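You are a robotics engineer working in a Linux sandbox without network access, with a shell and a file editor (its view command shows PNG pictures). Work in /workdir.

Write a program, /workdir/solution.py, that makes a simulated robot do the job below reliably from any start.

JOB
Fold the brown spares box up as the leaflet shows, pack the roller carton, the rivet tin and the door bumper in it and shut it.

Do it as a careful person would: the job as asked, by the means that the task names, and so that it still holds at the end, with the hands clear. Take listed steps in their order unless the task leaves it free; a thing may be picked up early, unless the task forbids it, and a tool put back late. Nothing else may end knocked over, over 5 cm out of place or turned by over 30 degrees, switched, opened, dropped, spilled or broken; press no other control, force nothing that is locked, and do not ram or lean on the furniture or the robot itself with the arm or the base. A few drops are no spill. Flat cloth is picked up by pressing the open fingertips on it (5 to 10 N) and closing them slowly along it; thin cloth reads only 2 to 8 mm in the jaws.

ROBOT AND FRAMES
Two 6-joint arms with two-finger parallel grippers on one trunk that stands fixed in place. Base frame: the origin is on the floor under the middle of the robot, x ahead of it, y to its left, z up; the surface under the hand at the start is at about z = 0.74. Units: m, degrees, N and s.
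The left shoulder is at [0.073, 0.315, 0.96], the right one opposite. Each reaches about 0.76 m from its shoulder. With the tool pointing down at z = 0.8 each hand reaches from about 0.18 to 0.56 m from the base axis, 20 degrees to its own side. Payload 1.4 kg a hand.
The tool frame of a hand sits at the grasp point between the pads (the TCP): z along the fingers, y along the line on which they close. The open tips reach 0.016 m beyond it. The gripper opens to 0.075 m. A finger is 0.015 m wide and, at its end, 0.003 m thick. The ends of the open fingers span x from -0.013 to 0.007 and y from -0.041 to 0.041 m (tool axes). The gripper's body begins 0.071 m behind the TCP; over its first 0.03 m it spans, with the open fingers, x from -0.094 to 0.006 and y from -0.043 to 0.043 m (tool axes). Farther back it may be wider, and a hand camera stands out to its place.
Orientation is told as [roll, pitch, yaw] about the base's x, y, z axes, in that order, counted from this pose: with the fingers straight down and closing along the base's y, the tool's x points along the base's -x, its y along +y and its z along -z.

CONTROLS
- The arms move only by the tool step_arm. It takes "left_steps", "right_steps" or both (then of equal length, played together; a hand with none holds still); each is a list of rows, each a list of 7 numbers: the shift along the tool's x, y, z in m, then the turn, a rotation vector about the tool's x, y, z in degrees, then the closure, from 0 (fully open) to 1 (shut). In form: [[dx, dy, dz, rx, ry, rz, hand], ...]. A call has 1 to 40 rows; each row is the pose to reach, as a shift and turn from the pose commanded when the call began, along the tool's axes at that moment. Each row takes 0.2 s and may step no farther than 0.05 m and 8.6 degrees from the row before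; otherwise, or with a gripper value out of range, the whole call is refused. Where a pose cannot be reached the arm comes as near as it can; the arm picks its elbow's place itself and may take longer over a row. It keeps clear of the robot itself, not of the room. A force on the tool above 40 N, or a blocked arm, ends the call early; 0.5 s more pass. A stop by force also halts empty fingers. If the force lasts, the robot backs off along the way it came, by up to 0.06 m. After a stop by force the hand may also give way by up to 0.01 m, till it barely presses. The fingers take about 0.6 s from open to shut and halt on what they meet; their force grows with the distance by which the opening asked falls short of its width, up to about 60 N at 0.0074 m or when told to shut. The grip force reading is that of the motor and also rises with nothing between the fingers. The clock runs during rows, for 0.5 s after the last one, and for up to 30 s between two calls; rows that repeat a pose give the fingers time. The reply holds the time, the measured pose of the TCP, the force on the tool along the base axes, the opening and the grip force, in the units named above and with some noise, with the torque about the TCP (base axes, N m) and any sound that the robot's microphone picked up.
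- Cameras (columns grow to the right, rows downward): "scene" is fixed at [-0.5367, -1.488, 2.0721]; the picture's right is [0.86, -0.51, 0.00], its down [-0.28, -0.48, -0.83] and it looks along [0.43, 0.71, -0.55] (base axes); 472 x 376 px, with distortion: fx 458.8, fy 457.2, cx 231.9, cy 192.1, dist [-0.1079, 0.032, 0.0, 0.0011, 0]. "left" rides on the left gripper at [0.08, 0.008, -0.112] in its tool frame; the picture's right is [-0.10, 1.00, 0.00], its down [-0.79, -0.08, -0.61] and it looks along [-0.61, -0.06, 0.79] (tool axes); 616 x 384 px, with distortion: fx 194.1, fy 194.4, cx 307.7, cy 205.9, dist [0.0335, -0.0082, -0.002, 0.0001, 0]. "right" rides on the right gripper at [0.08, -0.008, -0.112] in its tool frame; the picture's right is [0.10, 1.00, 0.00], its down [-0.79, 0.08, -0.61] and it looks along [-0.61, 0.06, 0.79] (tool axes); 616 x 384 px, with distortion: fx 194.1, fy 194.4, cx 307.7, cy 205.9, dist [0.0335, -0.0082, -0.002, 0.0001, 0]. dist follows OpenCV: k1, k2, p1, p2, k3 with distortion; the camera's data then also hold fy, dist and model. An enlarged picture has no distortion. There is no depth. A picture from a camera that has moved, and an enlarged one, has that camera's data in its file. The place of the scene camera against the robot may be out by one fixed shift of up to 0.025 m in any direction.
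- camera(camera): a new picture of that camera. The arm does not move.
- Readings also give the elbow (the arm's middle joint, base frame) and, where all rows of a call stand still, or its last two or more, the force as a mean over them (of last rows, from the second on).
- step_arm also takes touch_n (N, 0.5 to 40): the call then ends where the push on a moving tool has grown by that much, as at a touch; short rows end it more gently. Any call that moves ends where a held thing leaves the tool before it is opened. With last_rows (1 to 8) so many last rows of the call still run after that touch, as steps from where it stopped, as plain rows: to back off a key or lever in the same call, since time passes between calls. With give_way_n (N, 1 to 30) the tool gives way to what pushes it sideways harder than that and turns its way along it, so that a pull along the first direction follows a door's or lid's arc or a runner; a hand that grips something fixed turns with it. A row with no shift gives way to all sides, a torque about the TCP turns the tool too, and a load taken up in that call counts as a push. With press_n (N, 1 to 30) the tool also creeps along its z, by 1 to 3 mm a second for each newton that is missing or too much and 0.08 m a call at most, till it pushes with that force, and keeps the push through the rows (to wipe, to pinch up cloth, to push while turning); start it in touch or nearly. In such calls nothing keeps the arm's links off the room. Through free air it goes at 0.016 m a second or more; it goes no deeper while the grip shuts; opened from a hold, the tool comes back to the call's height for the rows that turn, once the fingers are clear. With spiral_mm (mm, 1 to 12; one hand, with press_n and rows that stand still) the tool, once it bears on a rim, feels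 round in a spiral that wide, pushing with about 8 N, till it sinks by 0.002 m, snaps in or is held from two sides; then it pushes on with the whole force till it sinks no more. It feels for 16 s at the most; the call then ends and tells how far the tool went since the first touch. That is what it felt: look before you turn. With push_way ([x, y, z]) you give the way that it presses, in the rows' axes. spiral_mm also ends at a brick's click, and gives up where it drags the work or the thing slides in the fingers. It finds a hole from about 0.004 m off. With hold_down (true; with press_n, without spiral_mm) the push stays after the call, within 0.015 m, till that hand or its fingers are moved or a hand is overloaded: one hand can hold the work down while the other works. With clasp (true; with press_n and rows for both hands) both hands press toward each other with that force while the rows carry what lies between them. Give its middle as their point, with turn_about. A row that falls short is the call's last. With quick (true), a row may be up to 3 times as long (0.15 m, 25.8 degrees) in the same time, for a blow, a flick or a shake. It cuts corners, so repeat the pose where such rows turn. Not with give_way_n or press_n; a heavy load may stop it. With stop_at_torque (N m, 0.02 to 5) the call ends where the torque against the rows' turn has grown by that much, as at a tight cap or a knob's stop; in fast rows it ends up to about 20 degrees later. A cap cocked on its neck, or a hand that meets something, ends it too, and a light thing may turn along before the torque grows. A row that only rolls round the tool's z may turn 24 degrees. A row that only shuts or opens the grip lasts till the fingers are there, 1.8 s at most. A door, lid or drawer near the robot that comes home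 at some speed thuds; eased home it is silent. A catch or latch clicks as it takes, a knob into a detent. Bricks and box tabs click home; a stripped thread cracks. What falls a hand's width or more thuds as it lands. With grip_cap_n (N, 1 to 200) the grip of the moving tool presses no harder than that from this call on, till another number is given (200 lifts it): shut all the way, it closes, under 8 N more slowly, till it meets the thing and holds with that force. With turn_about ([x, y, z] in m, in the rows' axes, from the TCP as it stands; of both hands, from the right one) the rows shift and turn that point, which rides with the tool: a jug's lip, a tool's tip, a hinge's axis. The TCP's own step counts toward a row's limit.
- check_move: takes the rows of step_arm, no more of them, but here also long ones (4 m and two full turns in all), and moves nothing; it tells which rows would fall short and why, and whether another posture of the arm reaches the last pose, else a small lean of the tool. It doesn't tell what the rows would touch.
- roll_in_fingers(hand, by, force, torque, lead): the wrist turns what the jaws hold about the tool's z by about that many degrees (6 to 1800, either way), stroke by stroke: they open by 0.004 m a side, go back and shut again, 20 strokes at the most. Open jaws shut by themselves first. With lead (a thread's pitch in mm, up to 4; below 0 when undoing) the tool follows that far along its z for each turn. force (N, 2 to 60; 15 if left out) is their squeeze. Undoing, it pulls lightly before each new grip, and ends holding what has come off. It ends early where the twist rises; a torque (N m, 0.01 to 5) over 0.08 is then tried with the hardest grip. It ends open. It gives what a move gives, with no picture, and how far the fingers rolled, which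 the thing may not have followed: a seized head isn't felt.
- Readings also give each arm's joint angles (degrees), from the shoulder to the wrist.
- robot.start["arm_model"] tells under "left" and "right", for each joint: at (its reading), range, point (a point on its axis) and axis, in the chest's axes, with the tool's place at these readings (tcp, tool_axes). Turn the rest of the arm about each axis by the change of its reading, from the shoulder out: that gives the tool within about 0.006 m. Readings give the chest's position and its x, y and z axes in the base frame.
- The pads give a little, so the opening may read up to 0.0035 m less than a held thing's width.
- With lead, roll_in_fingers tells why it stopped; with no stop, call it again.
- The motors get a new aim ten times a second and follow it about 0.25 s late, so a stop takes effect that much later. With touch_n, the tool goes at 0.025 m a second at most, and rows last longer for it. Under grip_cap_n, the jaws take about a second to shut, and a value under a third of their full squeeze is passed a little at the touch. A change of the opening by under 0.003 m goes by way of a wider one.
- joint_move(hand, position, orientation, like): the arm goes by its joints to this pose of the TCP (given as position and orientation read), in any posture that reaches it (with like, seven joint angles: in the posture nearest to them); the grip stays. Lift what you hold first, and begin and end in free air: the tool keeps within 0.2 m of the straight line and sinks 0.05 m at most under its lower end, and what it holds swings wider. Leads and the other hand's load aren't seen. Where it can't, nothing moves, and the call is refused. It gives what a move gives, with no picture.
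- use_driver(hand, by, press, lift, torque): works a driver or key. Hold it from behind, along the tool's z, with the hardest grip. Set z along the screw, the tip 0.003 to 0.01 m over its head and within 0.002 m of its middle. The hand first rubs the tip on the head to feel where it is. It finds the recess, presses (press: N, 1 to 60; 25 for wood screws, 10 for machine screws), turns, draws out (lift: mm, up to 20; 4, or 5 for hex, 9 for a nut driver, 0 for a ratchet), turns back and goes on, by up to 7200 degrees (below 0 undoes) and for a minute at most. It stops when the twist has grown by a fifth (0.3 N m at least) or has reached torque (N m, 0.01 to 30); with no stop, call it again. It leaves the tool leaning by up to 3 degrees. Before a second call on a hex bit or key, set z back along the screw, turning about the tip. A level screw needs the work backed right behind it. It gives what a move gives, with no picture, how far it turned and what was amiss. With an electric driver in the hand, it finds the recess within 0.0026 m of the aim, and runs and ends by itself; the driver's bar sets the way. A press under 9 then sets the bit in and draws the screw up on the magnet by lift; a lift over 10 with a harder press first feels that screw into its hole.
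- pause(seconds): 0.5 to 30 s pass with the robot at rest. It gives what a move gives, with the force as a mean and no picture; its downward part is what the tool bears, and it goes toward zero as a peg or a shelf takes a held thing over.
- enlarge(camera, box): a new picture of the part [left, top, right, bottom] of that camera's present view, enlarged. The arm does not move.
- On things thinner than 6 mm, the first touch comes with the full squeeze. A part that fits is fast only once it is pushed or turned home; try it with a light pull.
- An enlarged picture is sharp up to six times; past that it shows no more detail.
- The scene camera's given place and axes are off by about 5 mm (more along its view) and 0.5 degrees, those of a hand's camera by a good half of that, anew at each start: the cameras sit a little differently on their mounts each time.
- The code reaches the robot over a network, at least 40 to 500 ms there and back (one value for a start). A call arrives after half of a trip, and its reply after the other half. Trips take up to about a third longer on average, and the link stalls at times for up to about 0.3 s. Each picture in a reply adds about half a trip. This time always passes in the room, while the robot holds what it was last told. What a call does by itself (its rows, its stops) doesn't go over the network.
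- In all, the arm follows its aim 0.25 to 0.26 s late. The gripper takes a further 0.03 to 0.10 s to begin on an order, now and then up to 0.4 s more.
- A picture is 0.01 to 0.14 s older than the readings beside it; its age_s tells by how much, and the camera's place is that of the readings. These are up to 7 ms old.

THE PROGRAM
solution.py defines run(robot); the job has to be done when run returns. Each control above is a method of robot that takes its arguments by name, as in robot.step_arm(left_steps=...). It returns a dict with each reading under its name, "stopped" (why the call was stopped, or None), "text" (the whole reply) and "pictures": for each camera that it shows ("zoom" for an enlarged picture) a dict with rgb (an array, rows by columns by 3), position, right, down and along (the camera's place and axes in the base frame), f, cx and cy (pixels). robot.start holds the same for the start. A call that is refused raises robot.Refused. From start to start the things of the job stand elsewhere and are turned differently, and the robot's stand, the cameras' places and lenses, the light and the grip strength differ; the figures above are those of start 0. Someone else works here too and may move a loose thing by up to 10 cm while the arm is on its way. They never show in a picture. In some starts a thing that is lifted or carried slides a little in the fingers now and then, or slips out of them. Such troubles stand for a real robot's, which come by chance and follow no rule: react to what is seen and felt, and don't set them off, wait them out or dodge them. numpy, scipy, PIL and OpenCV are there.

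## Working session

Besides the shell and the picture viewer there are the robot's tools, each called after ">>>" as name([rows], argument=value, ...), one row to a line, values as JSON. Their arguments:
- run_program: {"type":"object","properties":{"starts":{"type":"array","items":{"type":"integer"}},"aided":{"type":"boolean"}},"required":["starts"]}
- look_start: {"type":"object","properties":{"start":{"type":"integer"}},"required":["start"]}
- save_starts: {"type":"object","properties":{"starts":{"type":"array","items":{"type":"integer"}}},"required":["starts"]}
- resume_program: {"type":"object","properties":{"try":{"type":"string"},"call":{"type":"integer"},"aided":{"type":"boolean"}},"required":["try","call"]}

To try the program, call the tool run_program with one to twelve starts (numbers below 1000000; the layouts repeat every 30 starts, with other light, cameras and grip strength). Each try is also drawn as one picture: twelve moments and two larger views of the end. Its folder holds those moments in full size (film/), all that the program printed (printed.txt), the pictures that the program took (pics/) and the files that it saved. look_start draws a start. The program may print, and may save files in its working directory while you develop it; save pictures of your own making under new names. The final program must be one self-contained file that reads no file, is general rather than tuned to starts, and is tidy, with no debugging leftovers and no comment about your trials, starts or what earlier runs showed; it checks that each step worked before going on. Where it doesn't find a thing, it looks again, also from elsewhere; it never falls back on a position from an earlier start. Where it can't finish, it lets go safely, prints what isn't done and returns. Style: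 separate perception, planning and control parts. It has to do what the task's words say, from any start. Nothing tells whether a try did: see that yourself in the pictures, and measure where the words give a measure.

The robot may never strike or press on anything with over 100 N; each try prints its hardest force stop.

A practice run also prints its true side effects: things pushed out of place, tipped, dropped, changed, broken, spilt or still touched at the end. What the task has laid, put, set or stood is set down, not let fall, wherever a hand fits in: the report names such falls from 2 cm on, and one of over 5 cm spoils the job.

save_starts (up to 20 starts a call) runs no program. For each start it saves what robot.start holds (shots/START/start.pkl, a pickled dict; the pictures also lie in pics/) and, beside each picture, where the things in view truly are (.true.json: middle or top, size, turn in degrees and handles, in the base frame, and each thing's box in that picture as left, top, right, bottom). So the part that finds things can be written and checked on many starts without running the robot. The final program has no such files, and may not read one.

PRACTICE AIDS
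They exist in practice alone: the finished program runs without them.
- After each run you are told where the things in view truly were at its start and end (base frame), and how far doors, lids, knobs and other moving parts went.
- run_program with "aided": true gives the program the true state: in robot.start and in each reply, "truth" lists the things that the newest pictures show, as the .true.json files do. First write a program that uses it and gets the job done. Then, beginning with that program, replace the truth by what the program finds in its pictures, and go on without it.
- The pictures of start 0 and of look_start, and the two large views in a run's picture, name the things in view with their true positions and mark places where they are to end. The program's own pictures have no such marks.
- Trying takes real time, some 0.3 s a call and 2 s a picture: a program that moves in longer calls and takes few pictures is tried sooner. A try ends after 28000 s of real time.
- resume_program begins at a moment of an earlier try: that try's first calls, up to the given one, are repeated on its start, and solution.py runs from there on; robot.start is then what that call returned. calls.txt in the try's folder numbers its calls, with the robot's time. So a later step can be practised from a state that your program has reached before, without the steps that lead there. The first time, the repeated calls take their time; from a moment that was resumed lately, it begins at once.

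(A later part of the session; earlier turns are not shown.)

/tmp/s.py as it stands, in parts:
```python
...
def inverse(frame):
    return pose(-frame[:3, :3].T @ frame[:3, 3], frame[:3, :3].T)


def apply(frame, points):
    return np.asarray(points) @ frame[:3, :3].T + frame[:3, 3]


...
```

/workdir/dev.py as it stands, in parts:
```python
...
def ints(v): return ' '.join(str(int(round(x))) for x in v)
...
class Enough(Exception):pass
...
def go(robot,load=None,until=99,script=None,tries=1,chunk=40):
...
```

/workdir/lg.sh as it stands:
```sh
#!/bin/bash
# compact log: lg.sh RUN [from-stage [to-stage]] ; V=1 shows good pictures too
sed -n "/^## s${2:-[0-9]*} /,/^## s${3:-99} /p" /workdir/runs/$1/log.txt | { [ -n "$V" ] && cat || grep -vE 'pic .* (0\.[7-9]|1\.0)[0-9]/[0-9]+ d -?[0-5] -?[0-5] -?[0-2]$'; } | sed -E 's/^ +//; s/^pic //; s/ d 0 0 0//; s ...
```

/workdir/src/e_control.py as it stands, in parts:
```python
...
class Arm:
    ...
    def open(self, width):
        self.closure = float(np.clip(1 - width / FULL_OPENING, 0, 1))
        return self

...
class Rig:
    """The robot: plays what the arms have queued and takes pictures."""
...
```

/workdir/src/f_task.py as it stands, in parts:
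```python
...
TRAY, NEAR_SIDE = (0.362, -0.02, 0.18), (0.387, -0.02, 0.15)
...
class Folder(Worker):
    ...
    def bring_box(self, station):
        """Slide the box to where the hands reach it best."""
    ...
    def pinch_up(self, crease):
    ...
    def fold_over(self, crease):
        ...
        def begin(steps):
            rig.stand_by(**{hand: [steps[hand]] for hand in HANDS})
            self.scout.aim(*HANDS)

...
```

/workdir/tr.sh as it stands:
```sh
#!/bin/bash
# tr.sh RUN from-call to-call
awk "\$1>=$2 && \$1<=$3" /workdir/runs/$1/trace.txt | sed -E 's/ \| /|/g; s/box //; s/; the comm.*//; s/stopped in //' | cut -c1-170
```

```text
truly, at the end (base frame, m): brown spares box middle [0.443, -0.064, 0.742], turned 172.0 degrees; roller carton middle [0.53, 0.217, 0.751], turned 180.0 degrees; brown spares box inside top [0.443, -0.066, 0.743], turned 172.0 degrees; rivet tin middle [0.429, 0.246, 0.75], turned -174.0 degrees; door bumper middle [0.418, -0.616, 0.75], turned 154.0 degrees; brown spares box right lid wing middle [0.308, -0.252, 0.741], turned to 0.0 degrees (shut 90.0, open 0.0); brown spares box lid flap middle [0.402, -0.356, 0.741], turned to 0.0 degrees (shut 90.0, open 0.0); brown spares box lid middle [0.415, -0.263, 0.741], turned to 0.0 degrees (shut 90.0, open 0.0); brown spares box right back ear middle [0.312, -0.149, 0.742], turned to 0.0 degrees (shut 90.0, open 0.0); brown spares box back wall middle [0.429, -0.166, 0.742], turned to -0.0 degrees (shut 90.0, open 0.0); brown spares box left lid wing middle [0.521, -0.281, 0.741], turned to 0.0 degrees (shut 90.0, open 0.0); brown spares box inner wall middle [0.465, 0.097, 0.741], turned to -0.0 degrees (shut 90.0, open 0.0); brown spares box right front ear middle [0.34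, 0.054, 0.741], turned to 0.0 degrees (shut 90.0, open 0.0); brown spares box left back ear middle [0.546, -0.182, 0.742], turned to 0.0 degrees (shut 90.0, open 0.0); brown spares box right side middle [0.326, -0.048, 0.742], turned to 0.0 degrees (shut 90.0, open 0.0); grey care caddy middle [0.455, 0.491, 0.756], turned -90.0 degrees
truly, parts that move: brown spares box right lid wing turns from 90 (shut) to 0 (open) degrees: 0 at the start, 0 to 0 on the way, 0 at the end; brown spares box right back ear turns from 90 (shut) to 0 (open) degrees: 0 at the start, 0 to 0 on the way, 0 at the end; brown spares box lid turns from 90 (shut) to 0 (open) degrees: 0 at the start, 0 to 0 on the way, 0 at the end; brown spares box back wall turns from 90 (shut) to 0 (open) degrees: -0 at the start, -0 to -0 on the way, -0 at the end; brown spares box right front ear turns from 90 (shut) to 0 (open) degrees: -0 at the start, -0 to -0 on the way, 0 at the end; brown spares box lid flap turns from 90 (shut) to 0 (open) degrees: 0 at the start, 0 to 0 on the way, 0 at the end; brown spares box right side turns from 90 (shut) to 0 (open) degrees: 0 at the start, 0 to 0 on the way, 0 at the end; brown spares box left lid wing turns from 90 (shut) to 0 (open) degrees: 0 at the start, 0 to 0 on the way, 0 at the end
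STOPPED at 1 clear room for folding moving the rivet tin aside

start 4: the program ran to its end; ended at 1079 s after 359 calls; force stops 0; side effects: none; picture: runs/073_start4/film.png
truly, at the start (base frame, m): brown spares box middle [0.456, 0.071, 0.741], turned -170.0 degrees; roller carton middle [0.446, 0.313, 0.751], turned 159.0 degrees; brown spares box inside top [0.456, 0.069, 0.743], turned -170.0 degrees; rivet tin middle [0.618, 0.262, 0.75], turned 154.0 degrees; door bumper middle [0.384, -0.414, 0.75], turned 24.0 degrees; brown spares box right back ear middle [0.358, -0.051, 0.741], turned to 0.0 degrees (shut 90.0, open 0.0); brown spares box right front ear middle [0.321, 0.151, 0.741], turned to -0.0 degrees (shut 90.0, open 0.0); brown spares box inner wall middle [0.426, 0.231, 0.741], turned to -0.0 degrees (shut 90.0, open 0.0); brown spares box right side middle [0.339, 0.05, 0.741], turned to 0.0 degrees (shut 90.0, open 0.0); brown spares box wall top middle [0.432, 0.202, 0.741], turned to -0.0 degrees (shut 90.0, open 0.0); brown spares box right lid wing middle [0.387, -0.15, 0.741], turned to 0.0 degrees (shut 90.0, open 0.0); brown spares box front wall middle [0.437, 0.173, 0.741], turned to -0.0 degrees (shut 90.0, open 0.0); brown spares box back wall middle [0.474, -0.031, 0.741], turned to -0.0 degrees (shut 90.0, open 0.0); brown spares box lid middle [0.492, -0.127, 0.741], turned to 0.0 degrees (shut 90.0, open 0.0); brown spares box left front ear middle [0.553, 0.193, 0.741], turned to -0.0 degrees (shut 90.0, open 0.0); brown spares box lid flap middle [0.509, -0.219, 0.741], turned to 0.0 degrees (shut 90.0, open 0.0)
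truly, at the end (base frame, m): brown spares box middle [0.385, 0.067, 0.741], turned 179.0 degrees; brown spares box wall top middle [0.386, 0.14, 0.795], turned to 80.7 degrees (shut 90.0, open 0.0); brown spares box front wall middle [0.386, 0.144, 0.768], turned to 89.5 degrees (shut 90.0, open 0.0); brown spares box inner wall middle [0.386, 0.136, 0.769], turned to 98.4 degrees (shut 90.0, open 0.0); brown spares box lid flap middle [0.386, 0.133, 0.766], turned to 87.0 degrees (shut 90.0, open 0.0); brown spares box lid middle [0.385, 0.061, 0.791], turned to 93.1 degrees (shut 90.0, open 0.0); brown spares box right side middle [0.293, 0.068, 0.768], turned to 89.6 degrees (shut 90.0, open 0.0); brown spares box right lid wing middle [0.297, 0.065, 0.771], turned to 89.2 degrees (shut 90.0, open 0.0); brown spares box left side middle [0.476, 0.065, 0.768], turned to 89.6 degrees (shut 90.0, open 0.0); brown spares box back wall middle [0.383, -0.01, 0.768], turned to 89.5 degrees (shut 90.0, open 0.0); grey care caddy middle [0.455, 0.591, 0.756], turned -90.0 degrees
truly, parts that move: brown spares box right back ear turns from 90 (shut) to 0 (open) degrees: 0 at the start, -2.8 to 151.8 on the way, 89.6 at the end; brown spares box right front ear turns from 90 (shut) to 0 (open) degrees: -0 at the start, -2.9 to 134.4 on the way, 89.6 at the end; brown spares box inner wall turns from 90 (shut) to 0 (open) degrees: -0 at the start, -0 to 102.9 on the way, 98.4 at the end; brown spares box right side turns from 90 (shut) to 0 (open) degrees: 0 at the start, 0 to 135.9 on the way, 89.6 at the end; brown spares box wall top turns from 90 (shut) to 0 (open) degrees: -0 at the start, -0 to 96.1 on the way, 80.7 at the end; brown spares box right lid wing turns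 from 90 (shut) to 0 (open) degrees: 0 at the start, 0 to 150.5 on the way, 89.2 at the end; brown spares box front wall turns from 90 (shut) to 0 (open) degrees: -0 at the start, -0.3 to 94.6 on the way, 89.5 at the end; brown spares box back wall turns from 90 (shut) to 0 (open) degrees: -0 at the start, -2.3 to 90.5 on the way, 89.5 at the end
finished 1054.3 front=89/90 top=80/81 inner=95/98 back=99/90 lid=79/93 flap=86/87 side+=87/90 front ear+=82/90 back ear+=86/90 wing+=89/91 side-=87/90 front ear-=84/90 back ear-=85/90 wing-=88/89

start 7: the program ran to its end; ended at 1315 s after 440 calls; force stops 0; side effects: none; picture: runs/073_start7/film.png
truly, at the start (base frame, m): brown spares box middle [0.452, 0.001, 0.741], turned 173.0 degrees; roller carton middle [0.432, 0.239, 0.751], turned 137.0 degrees; brown spares box inside top [0.452, -0.001, 0.743], turned 173.0 degrees; rivet tin middle [0.436, 0.351, 0.75], turned -103.0 degrees; door bumper middle [0.469, -0.365, 0.75], turned -42.0 degrees; brown spares box right back ear middle [0.323, -0.087, 0.741], turned to 0.0 degrees (shut 90.0, open 0.0); brown spares box right front ear middle [0.348, 0.117, 0.741], turned to -0.0 degrees (shut 90.0, open 0.0); brown spares box right lid wing middle [0.321, -0.189, 0.741], turned to 0.0 degrees (shut 90.0, open 0.0); brown spares box back wall middle [0.44, -0.102, 0.741], turned to -0.0 degrees (shut 90.0, open 0.0); brown spares box right side middle [0.335, 0.015, 0.741], turned to 0.0 degrees (shut 90.0, open 0.0); brown spares box lid middle [0.428, -0.199, 0.741], turned to 0.0 degrees (shut 90.0, open 0.0); brown spares box front wall middle [0.465, 0.103, 0.741], turned to -0.0 degrees (shut 90.0, open 0.0); brown spares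 box wall top middle [0.469, 0.133, 0.741], turned to -0.0 degrees (shut 90.0, open 0.0); brown spares box inner wall middle [0.472, 0.162, 0.741], turned to -0.0 degrees (shut 90.0, open 0.0); brown spares box lid flap middle [0.416, -0.292, 0.741], turned to 0.0 degrees (shut 90.0, open 0.0); brown spares box left back ear middle [0.557, -0.115, 0.741], turned to 0.0 degrees (shut 90.0, open 0.0)
truly, at the end (base frame, m): brown spares box middle [0.379, 0.08, 0.741], turned -180.0 degrees; brown spares box wall top middle [0.379, 0.153, 0.795], turned to 81.0 degrees (shut 90.0, open 0.0); brown spares box front wall middle [0.379, 0.157, 0.768], turned to 89.5 degrees (shut 90.0, open 0.0); brown spares box inner wall middle [0.379, 0.149, 0.769], turned to 98.1 degrees (shut 90.0, open 0.0); brown spares box lid flap middle [0.379, 0.145, 0.769], turned to 86.1 degrees (shut 90.0, open 0.0); brown spares box lid middle [0.379, 0.073, 0.793], turned to 93.7 degrees (shut 90.0, open 0.0); brown spares box right lid wing middle [0.292, 0.075, 0.772], turned to 89.6 degrees (shut 90.0, open 0.0); brown spares box right side middle [0.287, 0.08, 0.768], turned to 89.5 degrees (shut 90.0, open 0.0); brown spares box left side middle [0.471, 0.08, 0.768], turned to 89.5 degrees (shut 90.0, open 0.0); brown spares box back wall middle [0.379, 0.002, 0.768], turned to 87.7 degrees (shut 90.0, open 0.0); grey care caddy middle [0.455, 0.591, 0.756], turned -90.0 degrees; leaflet middle [0.713, -0.101, 0.885], turned -91.0 degrees
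truly, parts that move: brown spares box right back ear turns from 90 (shut) to 0 (open) degrees: 0 at the start, -4.7 to 151.3 on the way, 89.5 at the end; brown spares box right front ear turns from 90 (shut) to 0 (open) degrees: -0 at the start, -4.7 to 134.1 on the way, 89.6 at the end; brown spares box right lid wing turns from 90 (shut) to 0 (open) degrees: 0 at the start, 0 to 151.1 on the way, 89.6 at the end; brown spares box back wall turns from 90 (shut) to 0 (open) degrees: -0 at the start, -0.9 to 90.5 on the way, 87.7 at the end; brown spares box right side turns from 90 (shut) to 0 (open) degrees: 0 at the start, 0 to 136.9 on the way, 89.5 at the end; brown spares box lid turns from 90 (shut) to 0 (open) degrees: 0 at the start, -0.3 to 93.7 on the way, 93.7 at the end; brown spares box front wall turns from 90 (shut) to 0 (open) degrees: -0 at the start, -0.2 to 94.5 on the way, 89.5 at the end; brown spares box wall top turns from 90 (shut) to 0 (open) degrees: -0 at the start, -0 to 97 on the way, 81 at the end
lifting the edge of the wing+: a move was cut short (stopped in row 10 (right hand): the arm was blocked (hand on something outside); the commanded pose is now the measured one)
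lifting the edge of the wing+: a move was cut short (stopped in row 10 (right hand): the arm was blocked (hand on something outside); the commanded pose is now the measured one)
lifting the edge of the wing+: a move was cut short (stopped in row 10 (right hand): the arm was blocked (hand on something outside); the commanded pose is now the measured one)
finished 1288.0 front=90/90 top=76/81 inner=99/98 back=98/88 lid=81/94 flap=84/86 side+=88/90 front ear+=84/90 back ear+=84/90 wing+=87/88 side-=88/90 front ear-=84/90 back ear-=86/90 wing-=89/90

start 8: the program ran to its end; ended at 1216 s after 436 calls; force stops 0; side effects: none; picture: runs/073_start8/film.png
truly, at the start (base frame, m): brown spares box middle [0.44, -0.082, 0.741], turned 167.0 degrees; roller carton middle [0.356, 0.158, 0.751], turned 7.0 degrees; brown spares box inside top [0.44, -0.083, 0.743], turned 167.0 degrees; rivet tin middle [0.595, 0.172, 0.75], turned -131.0 degrees; door bumper middle [0.42, -0.512, 0.75], turned 54.0 degrees; brown spares box right back ear middle [0.302, -0.155, 0.741], turned to 0.0 degrees (shut 90.0, open 0.0); brown spares box right lid wing middle [0.289, -0.256, 0.741], turned to 0.0 degrees (shut 90.0, open 0.0); brown spares box back wall middle [0.417, -0.182, 0.741], turned to -0.0 degrees (shut 90.0, open 0.0); brown spares box lid middle [0.394, -0.278, 0.741], turned to -0.0 degrees (shut 90.0, open 0.0); brown spares box right side middle [0.325, -0.055, 0.741], turned to 0.0 degrees (shut 90.0, open 0.0); brown spares box lid flap middle [0.373, -0.369, 0.741], turned to 0.0 degrees (shut 90.0, open 0.0); brown spares box right front ear middle [0.349, 0.045, 0.741], turned to -0.0 degrees (shut 90.0, open 0.0); brown spares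 box left lid wing middle [0.498, -0.305, 0.741], turned to 0.0 degrees (shut 90.0, open 0.0); brown spares box left back ear middle [0.532, -0.208, 0.741], turned to 0.0 degrees (shut 90.0, open 0.0); brown spares box left side middle [0.555, -0.108, 0.741], turned to 0.0 degrees (shut 90.0, open 0.0); brown spares box front wall middle [0.464, 0.019, 0.741], turned to -0.0 degrees (shut 90.0, open 0.0)
truly, at the end (base frame, m): brown spares box wall top middle [0.387, 0.14, 0.795], turned to 81.0 degrees (shut 90.0, open 0.0); brown spares box front wall middle [0.387, 0.143, 0.768], turned to 89.5 degrees (shut 90.0, open 0.0); brown spares box inner wall middle [0.387, 0.136, 0.769], turned to 98.1 degrees (shut 90.0, open 0.0); brown spares box lid middle [0.385, 0.061, 0.791], turned to 92.7 degrees (shut 90.0, open 0.0); brown spares box right lid wing middle [0.298, 0.066, 0.771], turned to 88.1 degrees (shut 90.0, open 0.0); brown spares box right side middle [0.294, 0.068, 0.768], turned to 89.5 degrees (shut 90.0, open 0.0); brown spares box left side middle [0.477, 0.064, 0.768], turned to 89.5 degrees (shut 90.0, open 0.0); grey care caddy middle [0.455, 0.491, 0.756], turned -90.0 degrees; brown spares box back wall middle [0.384, -0.01, 0.768], turned to 89.9 degrees (shut 90.0, open 0.0); leaflet middle [0.709, -0.219, 0.885], turned -88.0 degrees
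truly, parts that move: brown spares box right back ear turns from 90 (shut) to 0 (open) degrees: 0 at the start, -0.3 to 151 on the way, 89.6 at the end; brown spares box right lid wing turns from 90 (shut) to 0 (open) degrees: 0 at the start, 0 to 149 on the way, 88.1 at the end; brown spares box back wall turns from 90 (shut) to 0 (open) degrees: -0 at the start, -1.7 to 90.5 on the way, 89.9 at the end; brown spares box lid turns from 90 (shut) to 0 (open) degrees: -0 at the start, -0.2 to 92.7 on the way, 92.7 at the end; brown spares box right side turns from 90 (shut) to 0 (open) degrees: 0 at the start, 0 to 134.1 on the way, 89.5 at the end; brown spares box lid flap turns from 90 (shut) to 0 (open) degrees: 0 at the start, 0 to 113.1 on the way, 87.5 at the end; brown spares box right front ear turns from 90 (shut) to 0 (open) degrees: -0 at the start, -0.2 to 134.2 on the way, 89.6 at the end; brown spares box left lid wing turns from 90 (shut) to 0 (open) degrees: 0 at the start, 0 to 159.9 on the way, 95.2 at the end
moving the roller carton aside: the roller carton is not where it was
finished 1190.2 front=90/90 top=82/81 inner=93/98 back=99/90 lid=80/93 flap=85/88 side+=87/90 front ear+=82/90 back ear+=87/90 wing+=93/95 side-=88/90 front ear-=84/90 back ear-=86/90 wing-=85/88

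start 11: the program ran to its end; ended at 851 s after 323 calls; force stops 0; side effects: none; picture: runs/073_start11/film.png
truly, at the start (base frame, m): brown spares box middle [0.459, -0.175, 0.741], turned 164.0 degrees; roller carton middle [0.417, 0.108, 0.751], turned 34.0 degrees; brown spares box inside top [0.459, -0.176, 0.743], turned 164.0 degrees; rivet tin middle [0.569, 0.088, 0.75], turned 14.0 degrees; door bumper middle [0.535, -0.565, 0.75], turned 92.0 degrees; grey care caddy middle [0.455, 0.491, 0.756], turned -90.0 degrees; brown spares box right back ear middle [0.318, -0.241, 0.741], turned to 0.0 degrees (shut 90.0, open 0.0); brown spares box right side middle [0.346, -0.143, 0.741], turned to 0.0 degrees (shut 90.0, open 0.0); brown spares box right lid wing middle [0.301, -0.342, 0.741], turned to 0.0 degrees (shut 90.0, open 0.0); brown spares box back wall middle [0.431, -0.274, 0.741], turned to -0.0 degrees (shut 90.0, open 0.0); brown spares box right front ear middle [0.374, -0.044, 0.741], turned to -0.0 degrees (shut 90.0, open 0.0); brown spares box lid middle [0.405, -0.368, 0.741], turned to 0.0 degrees (shut 90.0, open 0.0); brown spares box front wall middle [0.488, -0.075, 0.741], turned to -0.0 degrees (shut 90.0, open 0.0); brown spares box wall top middle [0.496, -0.047, 0.741], turned to -0.0 degrees (shut 90.0, open 0.0); brown spares box lid flap middle [0.379, -0.458, 0.741], turned to 0.0 degrees (shut 90.0, open 0.0); brown spares box inner wall middle [0.504, -0.018, 0.741], turned to -0.0 degrees (shut 90.0, open 0.0)
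truly, at the end (base frame, m): brown spares box middle [0.381, 0.072, 0.742], turned -180.0 degrees; roller carton middle [0.526, 0.204, 0.751], turned 90.0 degrees; brown spares box inside top [0.381, 0.07, 0.743], turned -180.0 degrees; rivet tin middle [0.454, 0.233, 0.75], turned 22.0 degrees; door bumper middle [0.344, 0.25, 0.75], turned 179.0 degrees; brown spares box wall top middle [0.381, 0.145, 0.795], turned to 80.5 degrees (shut 90.0, open 0.0); brown spares box lid flap middle [0.384, -0.223, 0.742], turned to 0.4 degrees (shut 90.0, open 0.0); brown spares box front wall middle [0.381, 0.149, 0.768], turned to 89.5 degrees (shut 90.0, open 0.0); brown spares box inner wall middle [0.381, 0.142, 0.77], turned to 98.6 degrees (shut 90.0, open 0.0); brown spares box right lid wing middle [0.284, -0.133, 0.758], turned to 53.2 degrees (shut 90.0, open 0.0); brown spares box lid middle [0.383, -0.129, 0.741], turned to 0.1 degrees (shut 90.0, open 0.0); brown spares box left lid wing middle [0.47, -0.132, 0.762], turned to 90.7 degrees (shut 90.0, open 0.0); brown spares box right side middle [0.289, 0.071, 0.768], turned to 88.7 degrees (shut 90.0, open 0.0); brown spares box left side middle [0.473, 0.073, 0.768], turned to 88.7 degrees (shut 90.0, open 0.0); grey care caddy middle [0.455, 0.491, 0.756], turned -90.0 degrees; brown spares box back wall middle [0.382, -0.031, 0.742], turned to -0.1 degrees (shut 90.0, open 0.0)
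truly, parts that move: brown spares box right back ear turns from 90 (shut) to 0 (open) degrees: 0 at the start, -3.3 to 151.5 on the way, 87.6 at the end; brown spares box right side turns from 90 (shut) to 0 (open) degrees: 0 at the start, 0 to 136.2 on the way, 88.7 at the end; brown spares box right lid wing turns from 90 (shut) to 0 (open) degrees: 0 at the start, 0 to 92.4 on the way, 53.2 at the end; brown spares box back wall turns from 90 (shut) to 0 (open) degrees: -0 at the start, -1.2 to 0.2 on the way, -0.1 at the end; brown spares box right front ear turns from 90 (shut) to 0 (open) degrees: -0 at the start, -3.4 to 134.3 on the way, 89.6 at the end; brown spares box lid turns from 90 (shut) to 0 (open) degrees: 0 at the start, -0.1 to 1.2 on the way, 0.1 at the end; brown spares box front wall turns from 90 (shut) to 0 (open) degrees: -0 at the start, -0.2 to 94.7 on the way, 89.5 at the end; brown spares box wall top turns from 90 (shut) to 0 (open) degrees: -0 at the start, -0 to 96.2 on the way, 80.5 at the end
STOPPED at 11 fold the lid's wings and flap folding the wing-

start 13: the program ran to its end; ended at 777 s after 323 calls; force stops 0; side effects: none; picture: runs/073_start13/film.png
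truly, at the start (base frame, m): brown spares box middle [0.374, -0.031, 0.741], turned 161.0 degrees; roller carton middle [0.361, 0.262, 0.751], turned -31.0 degrees; brown spares box inside top [0.373, -0.033, 0.743], turned 161.0 degrees; rivet tin middle [0.457, 0.249, 0.75], turned -120.0 degrees; door bumper middle [0.388, -0.428, 0.75], turned 64.0 degrees; brown spares box back wall middle [0.34, -0.129, 0.741], turned to -0.0 degrees (shut 90.0, open 0.0); brown spares box inner wall middle [0.427, 0.122, 0.741], turned to -0.0 degrees (shut 90.0, open 0.0); brown spares box right front ear middle [0.295, 0.104, 0.741], turned to -0.0 degrees (shut 90.0, open 0.0); brown spares box right back ear middle [0.229, -0.09, 0.741], turned to 0.0 degrees (shut 90.0, open 0.0); brown spares box wall top middle [0.417, 0.095, 0.741], turned to -0.0 degrees (shut 90.0, open 0.0); brown spares box lid middle [0.309, -0.222, 0.741], turned to -0.0 degrees (shut 90.0, open 0.0); brown spares box front wall middle [0.407, 0.066, 0.741], turned to -0.0 degrees (shut 90.0, open 0.0); brown spares box right lid wing middle [0.206, -0.19, 0.741], turned to 0.0 degrees (shut 90.0, open 0.0); brown spares box right side middle [0.262, 0.007, 0.741], turned to -0.0 degrees (shut 90.0, open 0.0); brown spares box left back ear middle [0.452, -0.167, 0.741], turned to 0.0 degrees (shut 90.0, open 0.0); brown spares box left lid wing middle [0.409, -0.26, 0.741], turned to 0.0 degrees (shut 90.0, open 0.0)
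truly, at the end (base frame, m): brown spares box middle [0.381, 0.077, 0.742], turned 180.0 degrees; roller carton middle [0.356, 0.314, 0.751], turned 1.0 degrees; brown spares box inside top [0.381, 0.075, 0.743], turned 180.0 degrees; rivet tin middle [0.457, 0.249, 0.75], turned -120.0 degrees; door bumper middle [0.477, 0.329, 0.75], turned 0.0 degrees; brown spares box wall top middle [0.381, 0.15, 0.795], turned to 80.0 degrees (shut 90.0, open 0.0); brown spares box lid flap middle [0.381, -0.218, 0.742], turned to 0.3 degrees (shut 90.0, open 0.0); brown spares box front wall middle [0.381, 0.154, 0.768], turned to 89.5 degrees (shut 90.0, open 0.0); brown spares box inner wall middle [0.381, 0.147, 0.77], turned to 99.1 degrees (shut 90.0, open 0.0); brown spares box right lid wing middle [0.29, -0.128, 0.761], turned to 80.0 degrees (shut 90.0, open 0.0); brown spares box left front ear middle [0.444, 0.15, 0.769], turned to 89.6 degrees (shut 90.0, open 0.0); brown spares box lid middle [0.381, -0.124, 0.741], turned to 0.1 degrees (shut 90.0, open 0.0); brown spares box left lid wing middle [0.467, -0.128, 0.762], turned to 91.3 degrees (shut 90.0, open 0.0); brown spares box right side middle [0.289, 0.077, 0.768], turned to 88.7 degrees (shut 90.0, open 0.0); brown spares box left side middle [0.473, 0.077, 0.768], turned to 88.7 degrees (shut 90.0, open 0.0); brown spares box right back ear middle [0.318, 0.002, 0.769], turned to 87.3 degrees (shut 90.0, open 0.0)
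truly, parts that move: brown spares box back wall turns from 90 (shut) to 0 (open) degrees: -0 at the start, -0.7 to 0.2 on the way, -0.1 at the end; brown spares box inner wall turns from 90 (shut) to 0 (open) degrees: -0 at the start, -0 to 99.2 on the way, 99.1 at the end; brown spares box right front ear turns from 90 (shut) to 0 (open) degrees: -0 at the start, -2 to 134.4 on the way, 89.6 at the end; brown spares box right back ear turns from 90 (shut) to 0 (open) degrees: 0 at the start, -2 to 151 on the way, 87.3 at the end; brown spares box wall top turns from 90 (shut) to 0 (open) degrees: -0 at the start, -0 to 96.9 on the way, 80 at the end; brown spares box lid turns from 90 (shut) to 0 (open) degrees: -0 at the start, -0.2 to 0.5 on the way, 0.1 at the end; brown spares box front wall turns from 90 (shut) to 0 (open) degrees: -0 at the start, -0.2 to 94.7 on the way, 89.5 at the end; brown spares box right lid wing turns from 90 (shut) to 0 (open) degrees: 0 at the start, 0 to 136.5 on the way, 80 at the end
STOPPED at 11 fold the lid's wings and flap folding the wing-

start 15: the program ran to its end; ended at 752 s after 315 calls; force stops 0; side effects: none; picture: runs/073_start15/film.png
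truly, at the start (base frame, m): brown spares box middle [0.422, 0.076, 0.741], turned 168.0 degrees; roller carton middle [0.478, 0.392, 0.751], turned 85.0 degrees; brown spares box inside top [0.421, 0.075, 0.743], turned 168.0 degrees; rivet tin middle [0.345, 0.332, 0.75], turned 168.0 degrees; door bumper middle [0.3, -0.29, 0.75], turned 62.0 degrees; brown spares box right lid wing middle [0.273, -0.1, 0.741], turned to 0.0 degrees (shut 90.0, open 0.0); brown spares box right back ear middle [0.284, 0.002, 0.741], turned to 0.0 degrees (shut 90.0, open 0.0); brown spares box right front ear middle [0.329, 0.202, 0.741], turned to -0.0 degrees (shut 90.0, open 0.0); brown spares box inner wall middle [0.457, 0.235, 0.741], turned to -0.0 degrees (shut 90.0, open 0.0); brown spares box wall top middle [0.451, 0.206, 0.741], turned to -0.0 degrees (shut 90.0, open 0.0); brown spares box lid middle [0.378, -0.12, 0.741], turned to 0.0 degrees (shut 90.0, open 0.0); brown spares box back wall middle [0.399, -0.025, 0.741], turned to -0.0 degrees (shut 90.0, open 0.0); brown spares box front wall middle [0.444, 0.177, 0.741], turned to -0.0 degrees (shut 90.0, open 0.0); brown spares box right side middle [0.306, 0.102, 0.741], turned to 0.0 degrees (shut 90.0, open 0.0); brown spares box lid flap middle [0.358, -0.211, 0.741], turned to 0.0 degrees (shut 90.0, open 0.0); brown spares box left lid wing middle [0.482, -0.147, 0.741], turned to 0.0 degrees (shut 90.0, open 0.0)
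truly, at the end (base frame, m): brown spares box middle [0.377, 0.073, 0.742], turned -179.0 degrees; roller carton middle [0.478, 0.392, 0.751], turned 85.0 degrees; brown spares box inside top [0.377, 0.072, 0.743], turned -179.0 degrees; rivet tin middle [0.345, 0.332, 0.75], turned 168.0 degrees; door bumper middle [0.373, 0.43, 0.75], turned 0.0 degrees; brown spares box wall top middle [0.375, 0.147, 0.795], turned to 81.3 degrees (shut 90.0, open 0.0); brown spares box lid flap middle [0.384, -0.221, 0.742], turned to 0.3 degrees (shut 90.0, open 0.0); brown spares box front wall middle [0.375, 0.15, 0.768], turned to 89.5 degrees (shut 90.0, open 0.0); brown spares box inner wall middle [0.375, 0.143, 0.769], turned to 97.8 degrees (shut 90.0, open 0.0); brown spares box right lid wing middle [0.283, -0.134, 0.758], turned to 52.9 degrees (shut 90.0, open 0.0); brown spares box lid middle [0.382, -0.128, 0.741], turned to 0.1 degrees (shut 90.0, open 0.0); brown spares box left lid wing middle [0.468, -0.129, 0.762], turned to 92.2 degrees (shut 90.0, open 0.0); brown spares box right side middle [0.285, 0.071, 0.768], turned to 88.8 degrees (shut 90.0, open 0.0); brown spares box left side middle [0.469, 0.076, 0.768], turned to 88.8 degrees (shut 90.0, open 0.0); brown spares box back wall middle [0.379, -0.03, 0.742], turned to -0.1 degrees (shut 90.0, open 0.0); brown spares box right back ear middle [0.316, -0.003, 0.769], turned to 87.6 degrees (shut 90.0, open 0.0)
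truly, parts that move: brown spares box right lid wing turns from 90 (shut) to 0 (open) degrees: 0 at the start, 0 to 91.9 on the way, 52.9 at the end; brown spares box right back ear turns from 90 (shut) to 0 (open) degrees: 0 at the start, -2.1 to 151.8 on the way, 87.6 at the end; brown spares box right front ear turns from 90 (shut) to 0 (open) degrees: -0 at the start, -2.1 to 134.4 on the way, 89.6 at the end; brown spares box inner wall turns from 90 (shut) to 0 (open) degrees: -0 at the start, -0 to 102.3 on the way, 97.8 at the end; brown spares box wall top turns from 90 (shut) to 0 (open) degrees: -0 at the start, -0 to 97.1 on the way, 81.3 at the end; brown spares box lid turns from 90 (shut) to 0 (open) degrees: 0 at the start, -0.2 to 0.7 on the way, 0.1 at the end; brown spares box back wall turns from 90 (shut) to 0 (open) degrees: -0 at the start, -1 to 0.2 on the way, -0.1 at the end; brown spares box front wall turns from 90 (shut) to 0 (open) degrees: -0 at the start, -0.2 to 94.7 on the way, 89.5 at the end
STOPPED at 11 fold the lid's wings and flap folding the wing-
```

```bash
cd /workdir; for s in 1 6 15 3 13 4; do echo "== $s"; ./lg.sh 073_start$s 11 12; done; cat tc.sh
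```

```text
== 1
## s11 call 249;# folding wing- 249 t670;# lifting edge of wing- 249 t670;box 372 77 0 err 1 1 0.2 wing-=11/11;box 370 76 1 err 2 -2 -0.0 wing-=35/35;box 370 76 1 err 0 -1 -0.1 wing-=34/35;carton 353 295 ov 0.81 sh 0.81 err 4 -4 -1;tin 455 369 err 1 -6 0;bumper 455 253 ov 0.88 sh 0.89 err 0 -7 -3;# folding wing- 278 t752;# sliding box 278 t752;box 382 83 1 err 2 0 -0.1 ;box 381 83 2 err 2 -2 0.1 wing-=50/52;box 381 82 2 err 0 -1 0.1 wing-=50/52;carton 354 296 ov 0.81 sh 0.81 err 5 -3 3;tin 454 369 err 0 -6 0;bumper 454 253 ov 0.87 sh 0.90 err -1 -7 3;!! STOPPED at 11 fold lid's wings and flap folding wing-;
== 6
## s11 call 247;# folding wing- 247 t573;# lifting edge of wing- 247 t573;# sliding box 247 t573;251 r 0.69/123 d 1 0 0;256 r 0.69/124 d 0 1 0;box 386 72 -0 err 1 -1 0.1 ;263 l 0.69/183 d 1 0 0;box 384 71 -1 err 1 0 0.3 wing-=11/10;box 384 72 -0 err 2 -2 -0.1 wing-=28/28;284 l 0.63/180 d 0 -1 0;280 l 0.67/154;box 384 71 -0 err 0 -1 0.2 wing-=28/28;carton 312 290 err 1 -3 -1;tin 495 264 ov 0.88 sh 0.88 err -2 -5 0;bumper 421 351 ov 0.86 sh 0.86 err -1 -3 -1;# folding wing- 285 t652;box 384 71 0 err 1 -2 0.2 wing-=51/53;305 l 0.62/180 d -1 -1 0;301 l 0.68/153;box 383 71 0 err 0 -1 0.1 wing-=52/53;carton 312 290 err 1 -3 -1;tin 495 264 ov 0.88 sh 0.88 err -2 -5 0;bumper 421 349 ov 0.86 sh 0.86 err -1 -5 1;!! STOPPED at 11 fold lid's wings and flap folding wing-;
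== 15
## s11 call 244;# folding wing- 244 t573;# lifting edge of wing- 244 t573;box 369 71 -1 err 0 1 0.2 top=87/81 inner=88/98 wing-=1/0;# lifting edge of wing- 252 t593;# sliding box 252 t593;box 380 74 -1 err 1 0 0.0 top=87/81 inner=88/98 ;box 379 74 -1 err 1 1 0.1 top=87/81 inner=88/98 wing-=9/8;box 377 74 1 err 2 -1 -0.3 top=87/81 inner=88/98 wing-=19/19;box 377 74 1 err 0 -1 -0.1 top=87/81 inner=88/98 wing-=19/19;carton 481 391 err 3 -1 -1;tin 345 330 ov 0.88 sh 0.88 err 0 -2 0;bumper 375 426 ov 0.92 sh 0.80 err 2 -4 4;# folding wing- 292 t679;box 377 74 1 err 1 -1 -0.1 top=87/81 inner=88/98 wing-=51/53;box 377 73 1 err -1 0 -0.0 top=87/81 inner=88/98 wing-=51/53;carton 481 392 err 3 0 3;tin 345 329 ov 0.87 sh 0.87 err 0 -3 0;bumper 375 427 ov 0.92 sh 0.80 err 2 -3 4;!! STOPPED at 11 fold lid's wings and flap folding wing-;
== 3
## s11 call 267;# folding wing- 267 t659;# lifting edge of wing- 267 t659;box 374 70 0 err -1 1 0.4 inner=94/100 wing-=12/11;box 372 69 1 err 1 -1 -0.0 inner=94/100 wing-=52/53;295 l 0.66/188 d -1 0 1;box 372 69 1 err -1 0 0.2 inner=94/100 wing-=52/53;carton 370 370 ov 0.86 sh 0.90* err -5 -4 -1;tin 466 379 ov 0.94 sh 0.74 err 0 -2 0;bumper 450 276 ov 0.77 sh 0.90 err -1 -4 -4;# folding wing- 296 t733;# sliding box 296 t733;box 382 74 0 err 1 0 0.2 inner=94/100 ;box 382 74 0 err 1 -2 -0.2 inner=94/100 front ear-=79/90 wing-=84/85;!! STOPPED at 11 fold lid's wings and flap folding wing-;
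== 13
## s11 call 258;# folding wing- 258 t615;# lifting edge of wing- 258 t615;box 371 72 -1 err 0 1 0.4 top=71/80 wing-=2/0;# lifting edge of wing- 266 t634;# sliding box 266 t634;box 383 77 -1 err 0 1 0.2 top=71/80 ;box 382 78 -1 err -1 2 0.3 top=71/80 wing-=10/10;box 381 77 -0 err 1 -1 0.2 top=71/80 wing-=52/53;box 381 77 0 err 0 0 0.1 top=71/80 wing-=52/53;carton 357 313 ov 0.80 sh 0.80 err 1 -1 -0;tin 455 245 ov 0.89 sh 0.89 err -2 -4 0;bumper 475 323 ov 0.86 sh 0.94 err -2 -6 1;# folding wing- 306 t721;box 381 77 -0 err 1 -1 0.2 top=71/80 wing-=78/80;!! STOPPED at 11 fold lid's wings and flap folding wing-;
== 4
## s11 call 244;# folding wing- 244 t684;# lifting edge of wing- 244 t684;# sliding box 244 t684;box 387 68 -1 err 2 1 0.1 ;box 386 68 -1 err 1 1 0.4 wing-=11/11;box 386 68 -1 err 3 -1 0.1 wing-=87/89
s12 call 274;
#!/bin/bash
# tc.sh RUN a b COLS...: compact trace with chosen crease columns (1 front 2 top 3 inner 4 back 5 lid 6 flap 7 side+ 8 fe+ 9 be+ 10 wing+ 11 side- 12 fe- 13 be- 14 wing-)
r=$1;a=$2;b=$3;shift 3
./tr.sh $r $a $b | sed -E 's/ err [^|]*\|/|/; s/ op 0//g' | awk -F'|' -v C="$*" '{n=split($NF,a," "); m=split(C,c," "); r=""; for(i=1;i<=m;i++)r=r" "a[c[i]]; for(i=15;i<=n&&i<24;i++)r=r" "a[i]; $NF=r; print}' OFS='|'
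```

```bash
cd /workdir && for a in "6 262 300" "15 272 307" "13 283 322" "4 260 274"; do set -- $a; echo "== $1"; ./tc.sh 073_start$1 $2 $3 5 14; done
```

```text
== 6
262 r -104 -217 56 op 68 ln -10|384 71 -1| 0 10
265 r -104 -218 57 op 60 ln -10|384 71 -1| 0 10
266 r -116 -228 42 op 60 ln -38|384 71 -1| 0 10
267 l -56 224 224 ln 0|384 71 -1| 0 10
268 l 20 -146 73 ln 17|385 71 -1| 0 10
271 l 20 -148 5 ln 17|384 71 -1| 0 10
272 l 20 -149 5 ln 17|r -96 -233 11 op 61 ln -38|385 72 -0| 0 35
273 r -96 -233 11 op 61 ln -38|385 72 -0| 0 35
274 r -97 -233 11 op 61 ln -38|384 72 -0| 0 35
275 l 19 -147 69 ln 17|r -70 -229 85 op 60 ln -38|384 72 -0| 0 28
278 l -69 253 244 op 75 ln -0|384 72 -0| 0 28
279 r -68 -405 241 op 75 ln -0|384 71 -0| 0 28
282 l -40 93 232 op 75 ln 0|384 71 -0| 0 28
283 r -40 -246 233 op 75 ln 0|384 71 -0| 0 28
286 l -41 91 233 ln 1|384 71 -0| 0 28
287 l 19 -145 74 ln 17|384 72 -0| 0 28
288 r -39 -244 234 op 60 ln -0|384 72 -0| 0 28
289 r -113 -229 52 op 60 ln -38|384 72 -0| 0 28
292 l 21 -149 5 ln 17|384 72 -0| 0 28
293 l 20 -149 5 ln 17|r -58 -232 14 op 60 ln -38|384 72 -0| 0 92
294 r -57 -233 13 op 60 ln -38|384 72 -0| 0 92
295 r -57 -233 13 op 60 ln -38|384 71 -0| 0 93
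296 l 21 -146 70 ln 17|r -67 -231 85 op 60 ln -38|384 71 0| 0 53
299 l -67 254 245 op 75 ln -0|384 71 0| 0 53
300 r -71 -403 241 op 75 ln -0|383 71 0| 0 53
== 15
272 r -107 -218 57 op 60 ln -10|379 74 -1| 0 8
273 r -116 -227 42 op 60 ln -38|379 74 -1| 0 8
274 l -48 223 223 ln -0|379 74 -1| 0 8
275 l 19 -143 72 ln 11|379 74 -1| 0 8
278 l 20 -148 5 ln 12|379 74 -1| 0 8
279 l 20 -148 5 ln 12|r -100 -230 11 op 61 ln -38|378 74 1| 0 21
280 r -100 -230 12 op 61 ln -38|378 74 1| 0 22
281 r -100 -230 11 op 61 ln -38|378 74 1| 0 22
282 l 18 -146 70 ln 12|r -71 -226 86 op 60 ln -38|377 74 1| 0 19
285 l -62 255 245 op 75 ln -0|377 74 1| 0 19
286 r -76 -403 242 op 75 ln -0|377 74 1| 0 19
289 l -38 93 231 op 75 ln 5|377 74 1| 0 19
290 r -44 -244 233 op 75 ln 0|377 74 1| 0 19
293 l -38 90 231 ln 5|377 74 1| 0 19
294 l 18 -144 72 ln 12|377 74 1| 0 19
295 r -43 -243 234 op 60 ln -0|377 74 1| 0 19
296 r -120 -228 42 op 60 ln -38|377 74 1| 0 19
299 l 20 -147 5 ln 12|377 74 1| 0 19
300 l 20 -147 5 ln 12|r -57 -229 14 op 60 ln -38|377 74 1| 0 91
301 r -57 -230 12 op 60 ln -38|377 74 1| 0 92
302 r -57 -230 11 op 60 ln -38|377 74 1| 0 92
303 l 20 -146 69 ln 12|r -68 -227 86 op 60 ln -38|377 74 1| 0 53
306 l -61 258 246 op 75 ln -0|377 73 1| 0 53
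307 r -77 -402 242 op 75 ln -0|377 73 1| 0 53
== 13
283 r -104 -215 58 op 68 ln -10|382 78 -1| 0 10
286 r -104 -216 57 op 60 ln -10|382 78 -1| 0 10
287 r -117 -226 42 op 60 ln -34|382 78 -1| 0 10
288 l -54 220 224 ln -0|382 78 -1| 0 10
289 l 19 -142 73 ln 12|382 77 -1| 0 10
292 l 22 -147 5 ln 12|382 77 -1| 0 10
293 l 22 -148 5 ln 12|r -57 -230 20 op 60 ln -35|382 77 -0| 0 91
294 r -57 -230 20 op 60 ln -35|382 77 -0| 0 92
295 r -57 -232 16 op 60 ln -34|382 77 -0| 0 93
296 l 20 -146 69 ln 12|r -68 -229 84 op 60 ln -34|381 77 -0| 0 53
299 l -71 256 243 op 75 ln -0|381 77 -0| 0 53
300 r -66 -405 241 op 75 ln 0|381 77 -0| 0 53
303 l -43 95 232 op 75 ln 5|381 77 0| 0 53
304 r -39 -245 232 op 75 ln -0|381 77 0| 0 53
307 l -43 93 233 ln 5|381 77 0| 0 53
308 l 20 -144 74 ln 12|381 77 -0| 0 53
309 r -39 -242 232 op 60 ln -0|381 77 -0| 0 53
310 r -102 -228 64 op 60 ln -34|381 77 -0| 0 53
313 l 21 -148 6 ln 12|381 77 -0| 0 53
314 l 21 -148 6 ln 12|r -44 -230 18 op 60 ln -34|381 77 -0| 0 132
315 r -44 -230 18 op 60 ln -34|381 77 -0| 0 132
316 r -43 -230 17 op 60 ln -34|381 77 -0| 0 136
317 l 21 -147 69 ln 12|r -67 -230 85 op 60 ln -34|381 77 -0| 0 80
320 r -72 -253 160 op 75 ln -34|381 77 -0| 0 80
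321 l 16 -140 148 op 15 ln 12|381 77 -0| 0 80
322 l -47 222 222 op 75 ln 0|381 77 -0| 0 80
== 4
262 r -105 -215 56 op 60 ln -10|386 68 -1| 0 11
263 r -116 -226 41 op 60 ln -38|386 68 -1| 0 11
264 l -62 235 226 ln -1|386 68 -1| 0 11
265 l 21 -144 74 ln 12|386 68 -1| 0 11
268 l 22 -148 3 ln 12|386 68 -1| 0 11
269 l 22 -148 4 ln 12|r -31 -227 23 op 60 ln -39|386 68 -1| 0 146
270 r -31 -228 20 op 60 ln -39|386 68 -1| 0 150
271 r -31 -228 20 op 60 ln -39|386 68 -1| 0 150
272 l 21 -144 70 ln 12|r -65 -227 85 op 60 ln -38|386 68 -1| 0 89
```

```bash
cd /workdir && sed -n '/^--- 279 /,/^--- 280 /p' runs/073_start15/texts.txt | cut -c1-900; sed -n '/^--- 300 /,/^--- 301 /p' runs/073_start15/texts.txt | cut -c1-900; grep -n "def attitude" -A14 src/a_geometry.py src/d_plan.py src/b_arm.py | cut -d- -f3- | head -50; grep -n "def pushing" -B12 -A12 src/b_arm.py | cut -d- -f2-
```

```text
--- 279 step_arm None
clock: 648.1
left_position: [0.3947, -0.065, 0.7567]
left_orientation: [-11.1, -2.7, 1.8]
left_wrist_force: [2.5, -1.6, 20.2]
left_mean force: [3.15, -1.2, 20.77]
left_ft_torque: [0.0, 0.09, -0.05]
left_opening: 0.0
left_grip_force: 40.4
left_joint angles: [41.9, 60.8, 0.0, 64.8, 44.7, 83.8, 43.9]
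left_elbow: [0.246, 0.1331, 1.0891]
right_position: [0.289, -0.1662, 0.7629]
right_orientation: [9.8, -36.7, 83.1]
right_wrist_force: [-12.1, -0.4, 7.6]
right_mean force: [-12.58, 0.36, 7.91]
right_ft_torque: [0.02, -0.03, 0.21]
right_opening: 0.0611
right_grip_force: 4.2
right_joint angles: [15.3, 21.3, 0.0, 139.6, 14.4, 52.5, -69.5]
right_elbow: [0.172, -0.2693, 1.206]
left joints allow a turn about the tool's z of: [60.0, -70.0]
right joints allow a turn about the tool's z of: [200.0, -40.0]
chest position: [-0.0005, 0.0, 0.9598]
chest axes: [[1.0, 0.0, 0.0005], [0.0, 1.0, -0.0001], [-0.0005, 0.0001, 1.0]]
--- 280 step_arm None
--- 300 step_arm None
clock: 708.6
left_position: [0.3942, -0.0649, 0.7572]
left_orientation: [-11.2, -2.4, 2.9]
left_wrist_force: [1.4, 1.6, 21.6]
left_mean force: [0.85, 0.68, 20.91]
left_ft_torque: [-0.03, -0.05, 0.0]
left_opening: 0.0
left_grip_force: 40.2
left_joint angles: [41.8, 60.6, 0.0, 65.2, 44.6, 83.7, 45.0]
left_elbow: [0.2459, 0.133, 1.0901]
right_position: [0.3266, -0.1636, 0.766]
right_orientation: [0.8, -37.5, 90.4]
right_wrist_force: [-5.8, 1.0, 3.7]
right_mean force: [-6.33, 0.6, 4.31]
right_ft_torque: [0.05, 0.13, 0.02]
right_opening: 0.0603
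right_grip_force: 2.3
right_joint angles: [14.6, 22.4, 0.0, 136.2, 11.6, 53.6, -72.9]
right_elbow: [0.177, -0.2701, 1.2039]
left joints allow a turn about the tool's z of: [60.0, -70.0]
right joints allow a turn about the tool's z of: [200.0, -40.0]
chest position: [-0.0004, 0.0, 0.9598]
chest axes: [[1.0, 0.0, 0.0004], [0.0, 1.0, -0.0001], [-0.0004, 0.0001, 1.0]]
--- 301 step_arm None
src/d_plan.py:8:def attitude(azimuth, lean_x=0.0, lean_y=0.0):
    """Fingers down with their slanted edge towards the azimuth; the wrist leans to +x and +y."""
    return rot(Y * lean_x) @ rot(-X * lean_y) @ rot(Z * azimuth) @ DOWN


src/d_plan.py:13:def attitudes(liked, leeway=(20, 10, 10)):
    """Attitudes (azimuth, lean to x, lean to y) around a liked one, the nearest first."""
    shares = [(0, -0.5, 0.5, -1, 1) if spare else (0,) for spare in leeway]
    shares = sorted(itertools.product(*shares), key=np.linalg.norm)
    return [attitude(*angles) for angles in np.array(liked) + np.array(shares) * leeway]


class Step:
    """A pose of a hand, with its opening, the force it exerts and the creases' angles by then."""

    def __init__(self, tool, opening=0.0, push=(0, 0, 0), speed=0.1, angles=None, dwell=0.0):
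        self.tool, self.opening, self.speed, self.dwell = tool, opening, speed, dwell
        self.push, self.angles = np.asarray(push, float), angles or {}

    def within(self, frame):
```

```bash
cd /workdir && grep -h "^## s2 " runs/073_start{15,6,1,12,11}/log.txt; cat > exp.py <<'EOF'
from dev import *
import e_control
def watch(rig,spy,hand,creases):
    call=Rig._call
    def call2(s,control,**k):
        r=call(s,control,**k)
        if e_control.ROWS_A_CALL<40 and hand+'_steps' in k:
            a=s.arms[hand];keep=a.told;a.told=a.queue[len(k[hand+'_steps'])-1][0]
            T=inverse(spy.gauge@spy.T)@a.tool
            print(spy.n,*[ints(apply(T,TIP+Y*q*a.opening/2)*1000)+' |' for q in(-1,1)],'F',ints(r[hand+'_wrist_force']),'push',a.queue[len(k[hand+'_steps'])-1][2],'A',ints([spy.A[c] for c in creases]),file=open('watch.txt','a'))
            a.told=keep
        return r
    Rig._call=call2
def wing(rig,folder,spy):
    folder.bring_box(TRAY);folder.pinch_up('wing-')
    watch(rig,spy,'right',['wing-']);begin=folder._begin
    def b(*j):
        m=begin(*j);e_control.ROWS_A_CALL=2;return m
    folder._begin=b
    def ins(*a):raise Enough()
    folder.scout.inspect=ins
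    with suppress(Enough):folder.fold_over('wing-')
EOF
cat > solution.py <<'EOF'
import sys
sys.path.insert(0,'/workdir')
from exp import *
def run(robot): go(robot,load='073_start15/s2',script=wing)
EOF
```

```text
## s2 call 56 cpu 25
## s2 call 57 cpu 23
## s2 call 56 cpu 24
## s2 call 76 cpu 35
## s2 call 74 cpu 28
```

>>> resume_program(try="073_start15", call=56, aided=true)

```text
start 15: the program ran to its end; ended at 252 s after 101 calls; force stops 0; side effects: none; picture: runs/074_start15/film.png
truly, at the start (base frame, m): brown spares box middle [0.422, 0.076, 0.741], turned 168.0 degrees; roller carton middle [0.478, 0.392, 0.751], turned 85.0 degrees; brown spares box inside top [0.421, 0.075, 0.743], turned 168.0 degrees; rivet tin middle [0.345, 0.332, 0.75], turned 168.0 degrees; door bumper middle [0.3, -0.29, 0.75], turned 62.0 degrees; brown spares box right lid wing middle [0.273, -0.1, 0.741], turned to 0.0 degrees (shut 90.0, open 0.0); brown spares box right back ear middle [0.284, 0.002, 0.741], turned to 0.0 degrees (shut 90.0, open 0.0); brown spares box right front ear middle [0.329, 0.202, 0.741], turned to -0.0 degrees (shut 90.0, open 0.0); brown spares box inner wall middle [0.457, 0.235, 0.741], turned to -0.0 degrees (shut 90.0, open 0.0); brown spares box wall top middle [0.451, 0.206, 0.741], turned to -0.0 degrees (shut 90.0, open 0.0); brown spares box lid middle [0.378, -0.12, 0.741], turned to 0.0 degrees (shut 90.0, open 0.0); brown spares box back wall middle [0.399, -0.025, 0.741], turned to -0.0 degrees (shut 90.0, open 0.0); brown spares box front wall middle [0.444, 0.177, 0.741], turned to -0.0 degrees (shut 90.0, open 0.0); brown spares box right side middle [0.306, 0.102, 0.741], turned to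 0.0 degrees (shut 90.0, open 0.0); brown spares box lid flap middle [0.358, -0.211, 0.741], turned to 0.0 degrees (shut 90.0, open 0.0); brown spares box left lid wing middle [0.482, -0.147, 0.741], turned to 0.0 degrees (shut 90.0, open 0.0)
truly, at the end (base frame, m): brown spares box middle [0.38, 0.07, 0.742], turned -179.0 degrees; roller carton middle [0.478, 0.392, 0.751], turned 85.0 degrees; brown spares box inside top [0.381, 0.069, 0.743], turned -179.0 degrees; rivet tin middle [0.345, 0.332, 0.75], turned 168.0 degrees; door bumper middle [0.373, 0.43, 0.75], turned 0.0 degrees; brown spares box back wall middle [0.382, -0.033, 0.742], turned to -0.0 degrees (shut 90.0, open 0.0); brown spares box right lid wing middle [0.277, -0.135, 0.75], turned to 24.4 degrees (shut 90.0, open 0.0); brown spares box lid middle [0.383, -0.131, 0.741], turned to 0.0 degrees (shut 90.0, open 0.0); brown spares box lid flap middle [0.384, -0.224, 0.742], turned to 0.3 degrees (shut 90.0, open 0.0); brown spares box left back ear middle [0.5, -0.031, 0.742], turned to 0.0 degrees (shut 90.0, open 0.0); brown spares box left lid wing middle [0.49, -0.133, 0.742], turned to 0.3 degrees (shut 90.0, open 0.0); brown spares box right back ear middle [0.264, -0.034, 0.742], turned to 0.0 degrees (shut 90.0, open 0.0); brown spares box left side middle [0.499, 0.072, 0.742], turned to 0.0 degrees (shut 90.0, open 0.0); brown spares box right side middle [0.262, 0.069, 0.742], turned to 0.1 degrees (shut 90.0, open 0.0); brown spares box front wall middle [0.379, 0.174, 0.741], turned to 0.0 degrees (shut 90.0, open 0.0); leaflet middle [0.664, -0.018, 0.885], turned -89.0 degrees
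truly, parts that move: brown spares box right lid wing turns from 90 (shut) to 0 (open) degrees: 0 at the start, 0 to 50.9 on the way, 24.4 at the end; brown spares box right back ear turns from 90 (shut) to 0 (open) degrees: 0 at the start, 0 to 0 on the way, 0 at the end; brown spares box right front ear turns from 90 (shut) to 0 (open) degrees: -0 at the start, -0 to 0.1 on the way, 0.1 at the end; brown spares box inner wall turns from 90 (shut) to 0 (open) degrees: -0 at the start, -0 to -0 on the way, 0 at the end; brown spares box wall top turns from 90 (shut) to 0 (open) degrees: -0 at the start, -0 to 0.2 on the way, 0.2 at the end; brown spares box lid turns from 90 (shut) to 0 (open) degrees: 0 at the start, 0 to 0.1 on the way, 0 at the end; brown spares box back wall turns from 90 (shut) to 0 (open) degrees: -0 at the start, -0.1 to -0 on the way, -0 at the end; brown spares box front wall turns from 90 (shut) to 0 (open) degrees: -0 at the start, -0 to -0 on the way, 0 at the end
```

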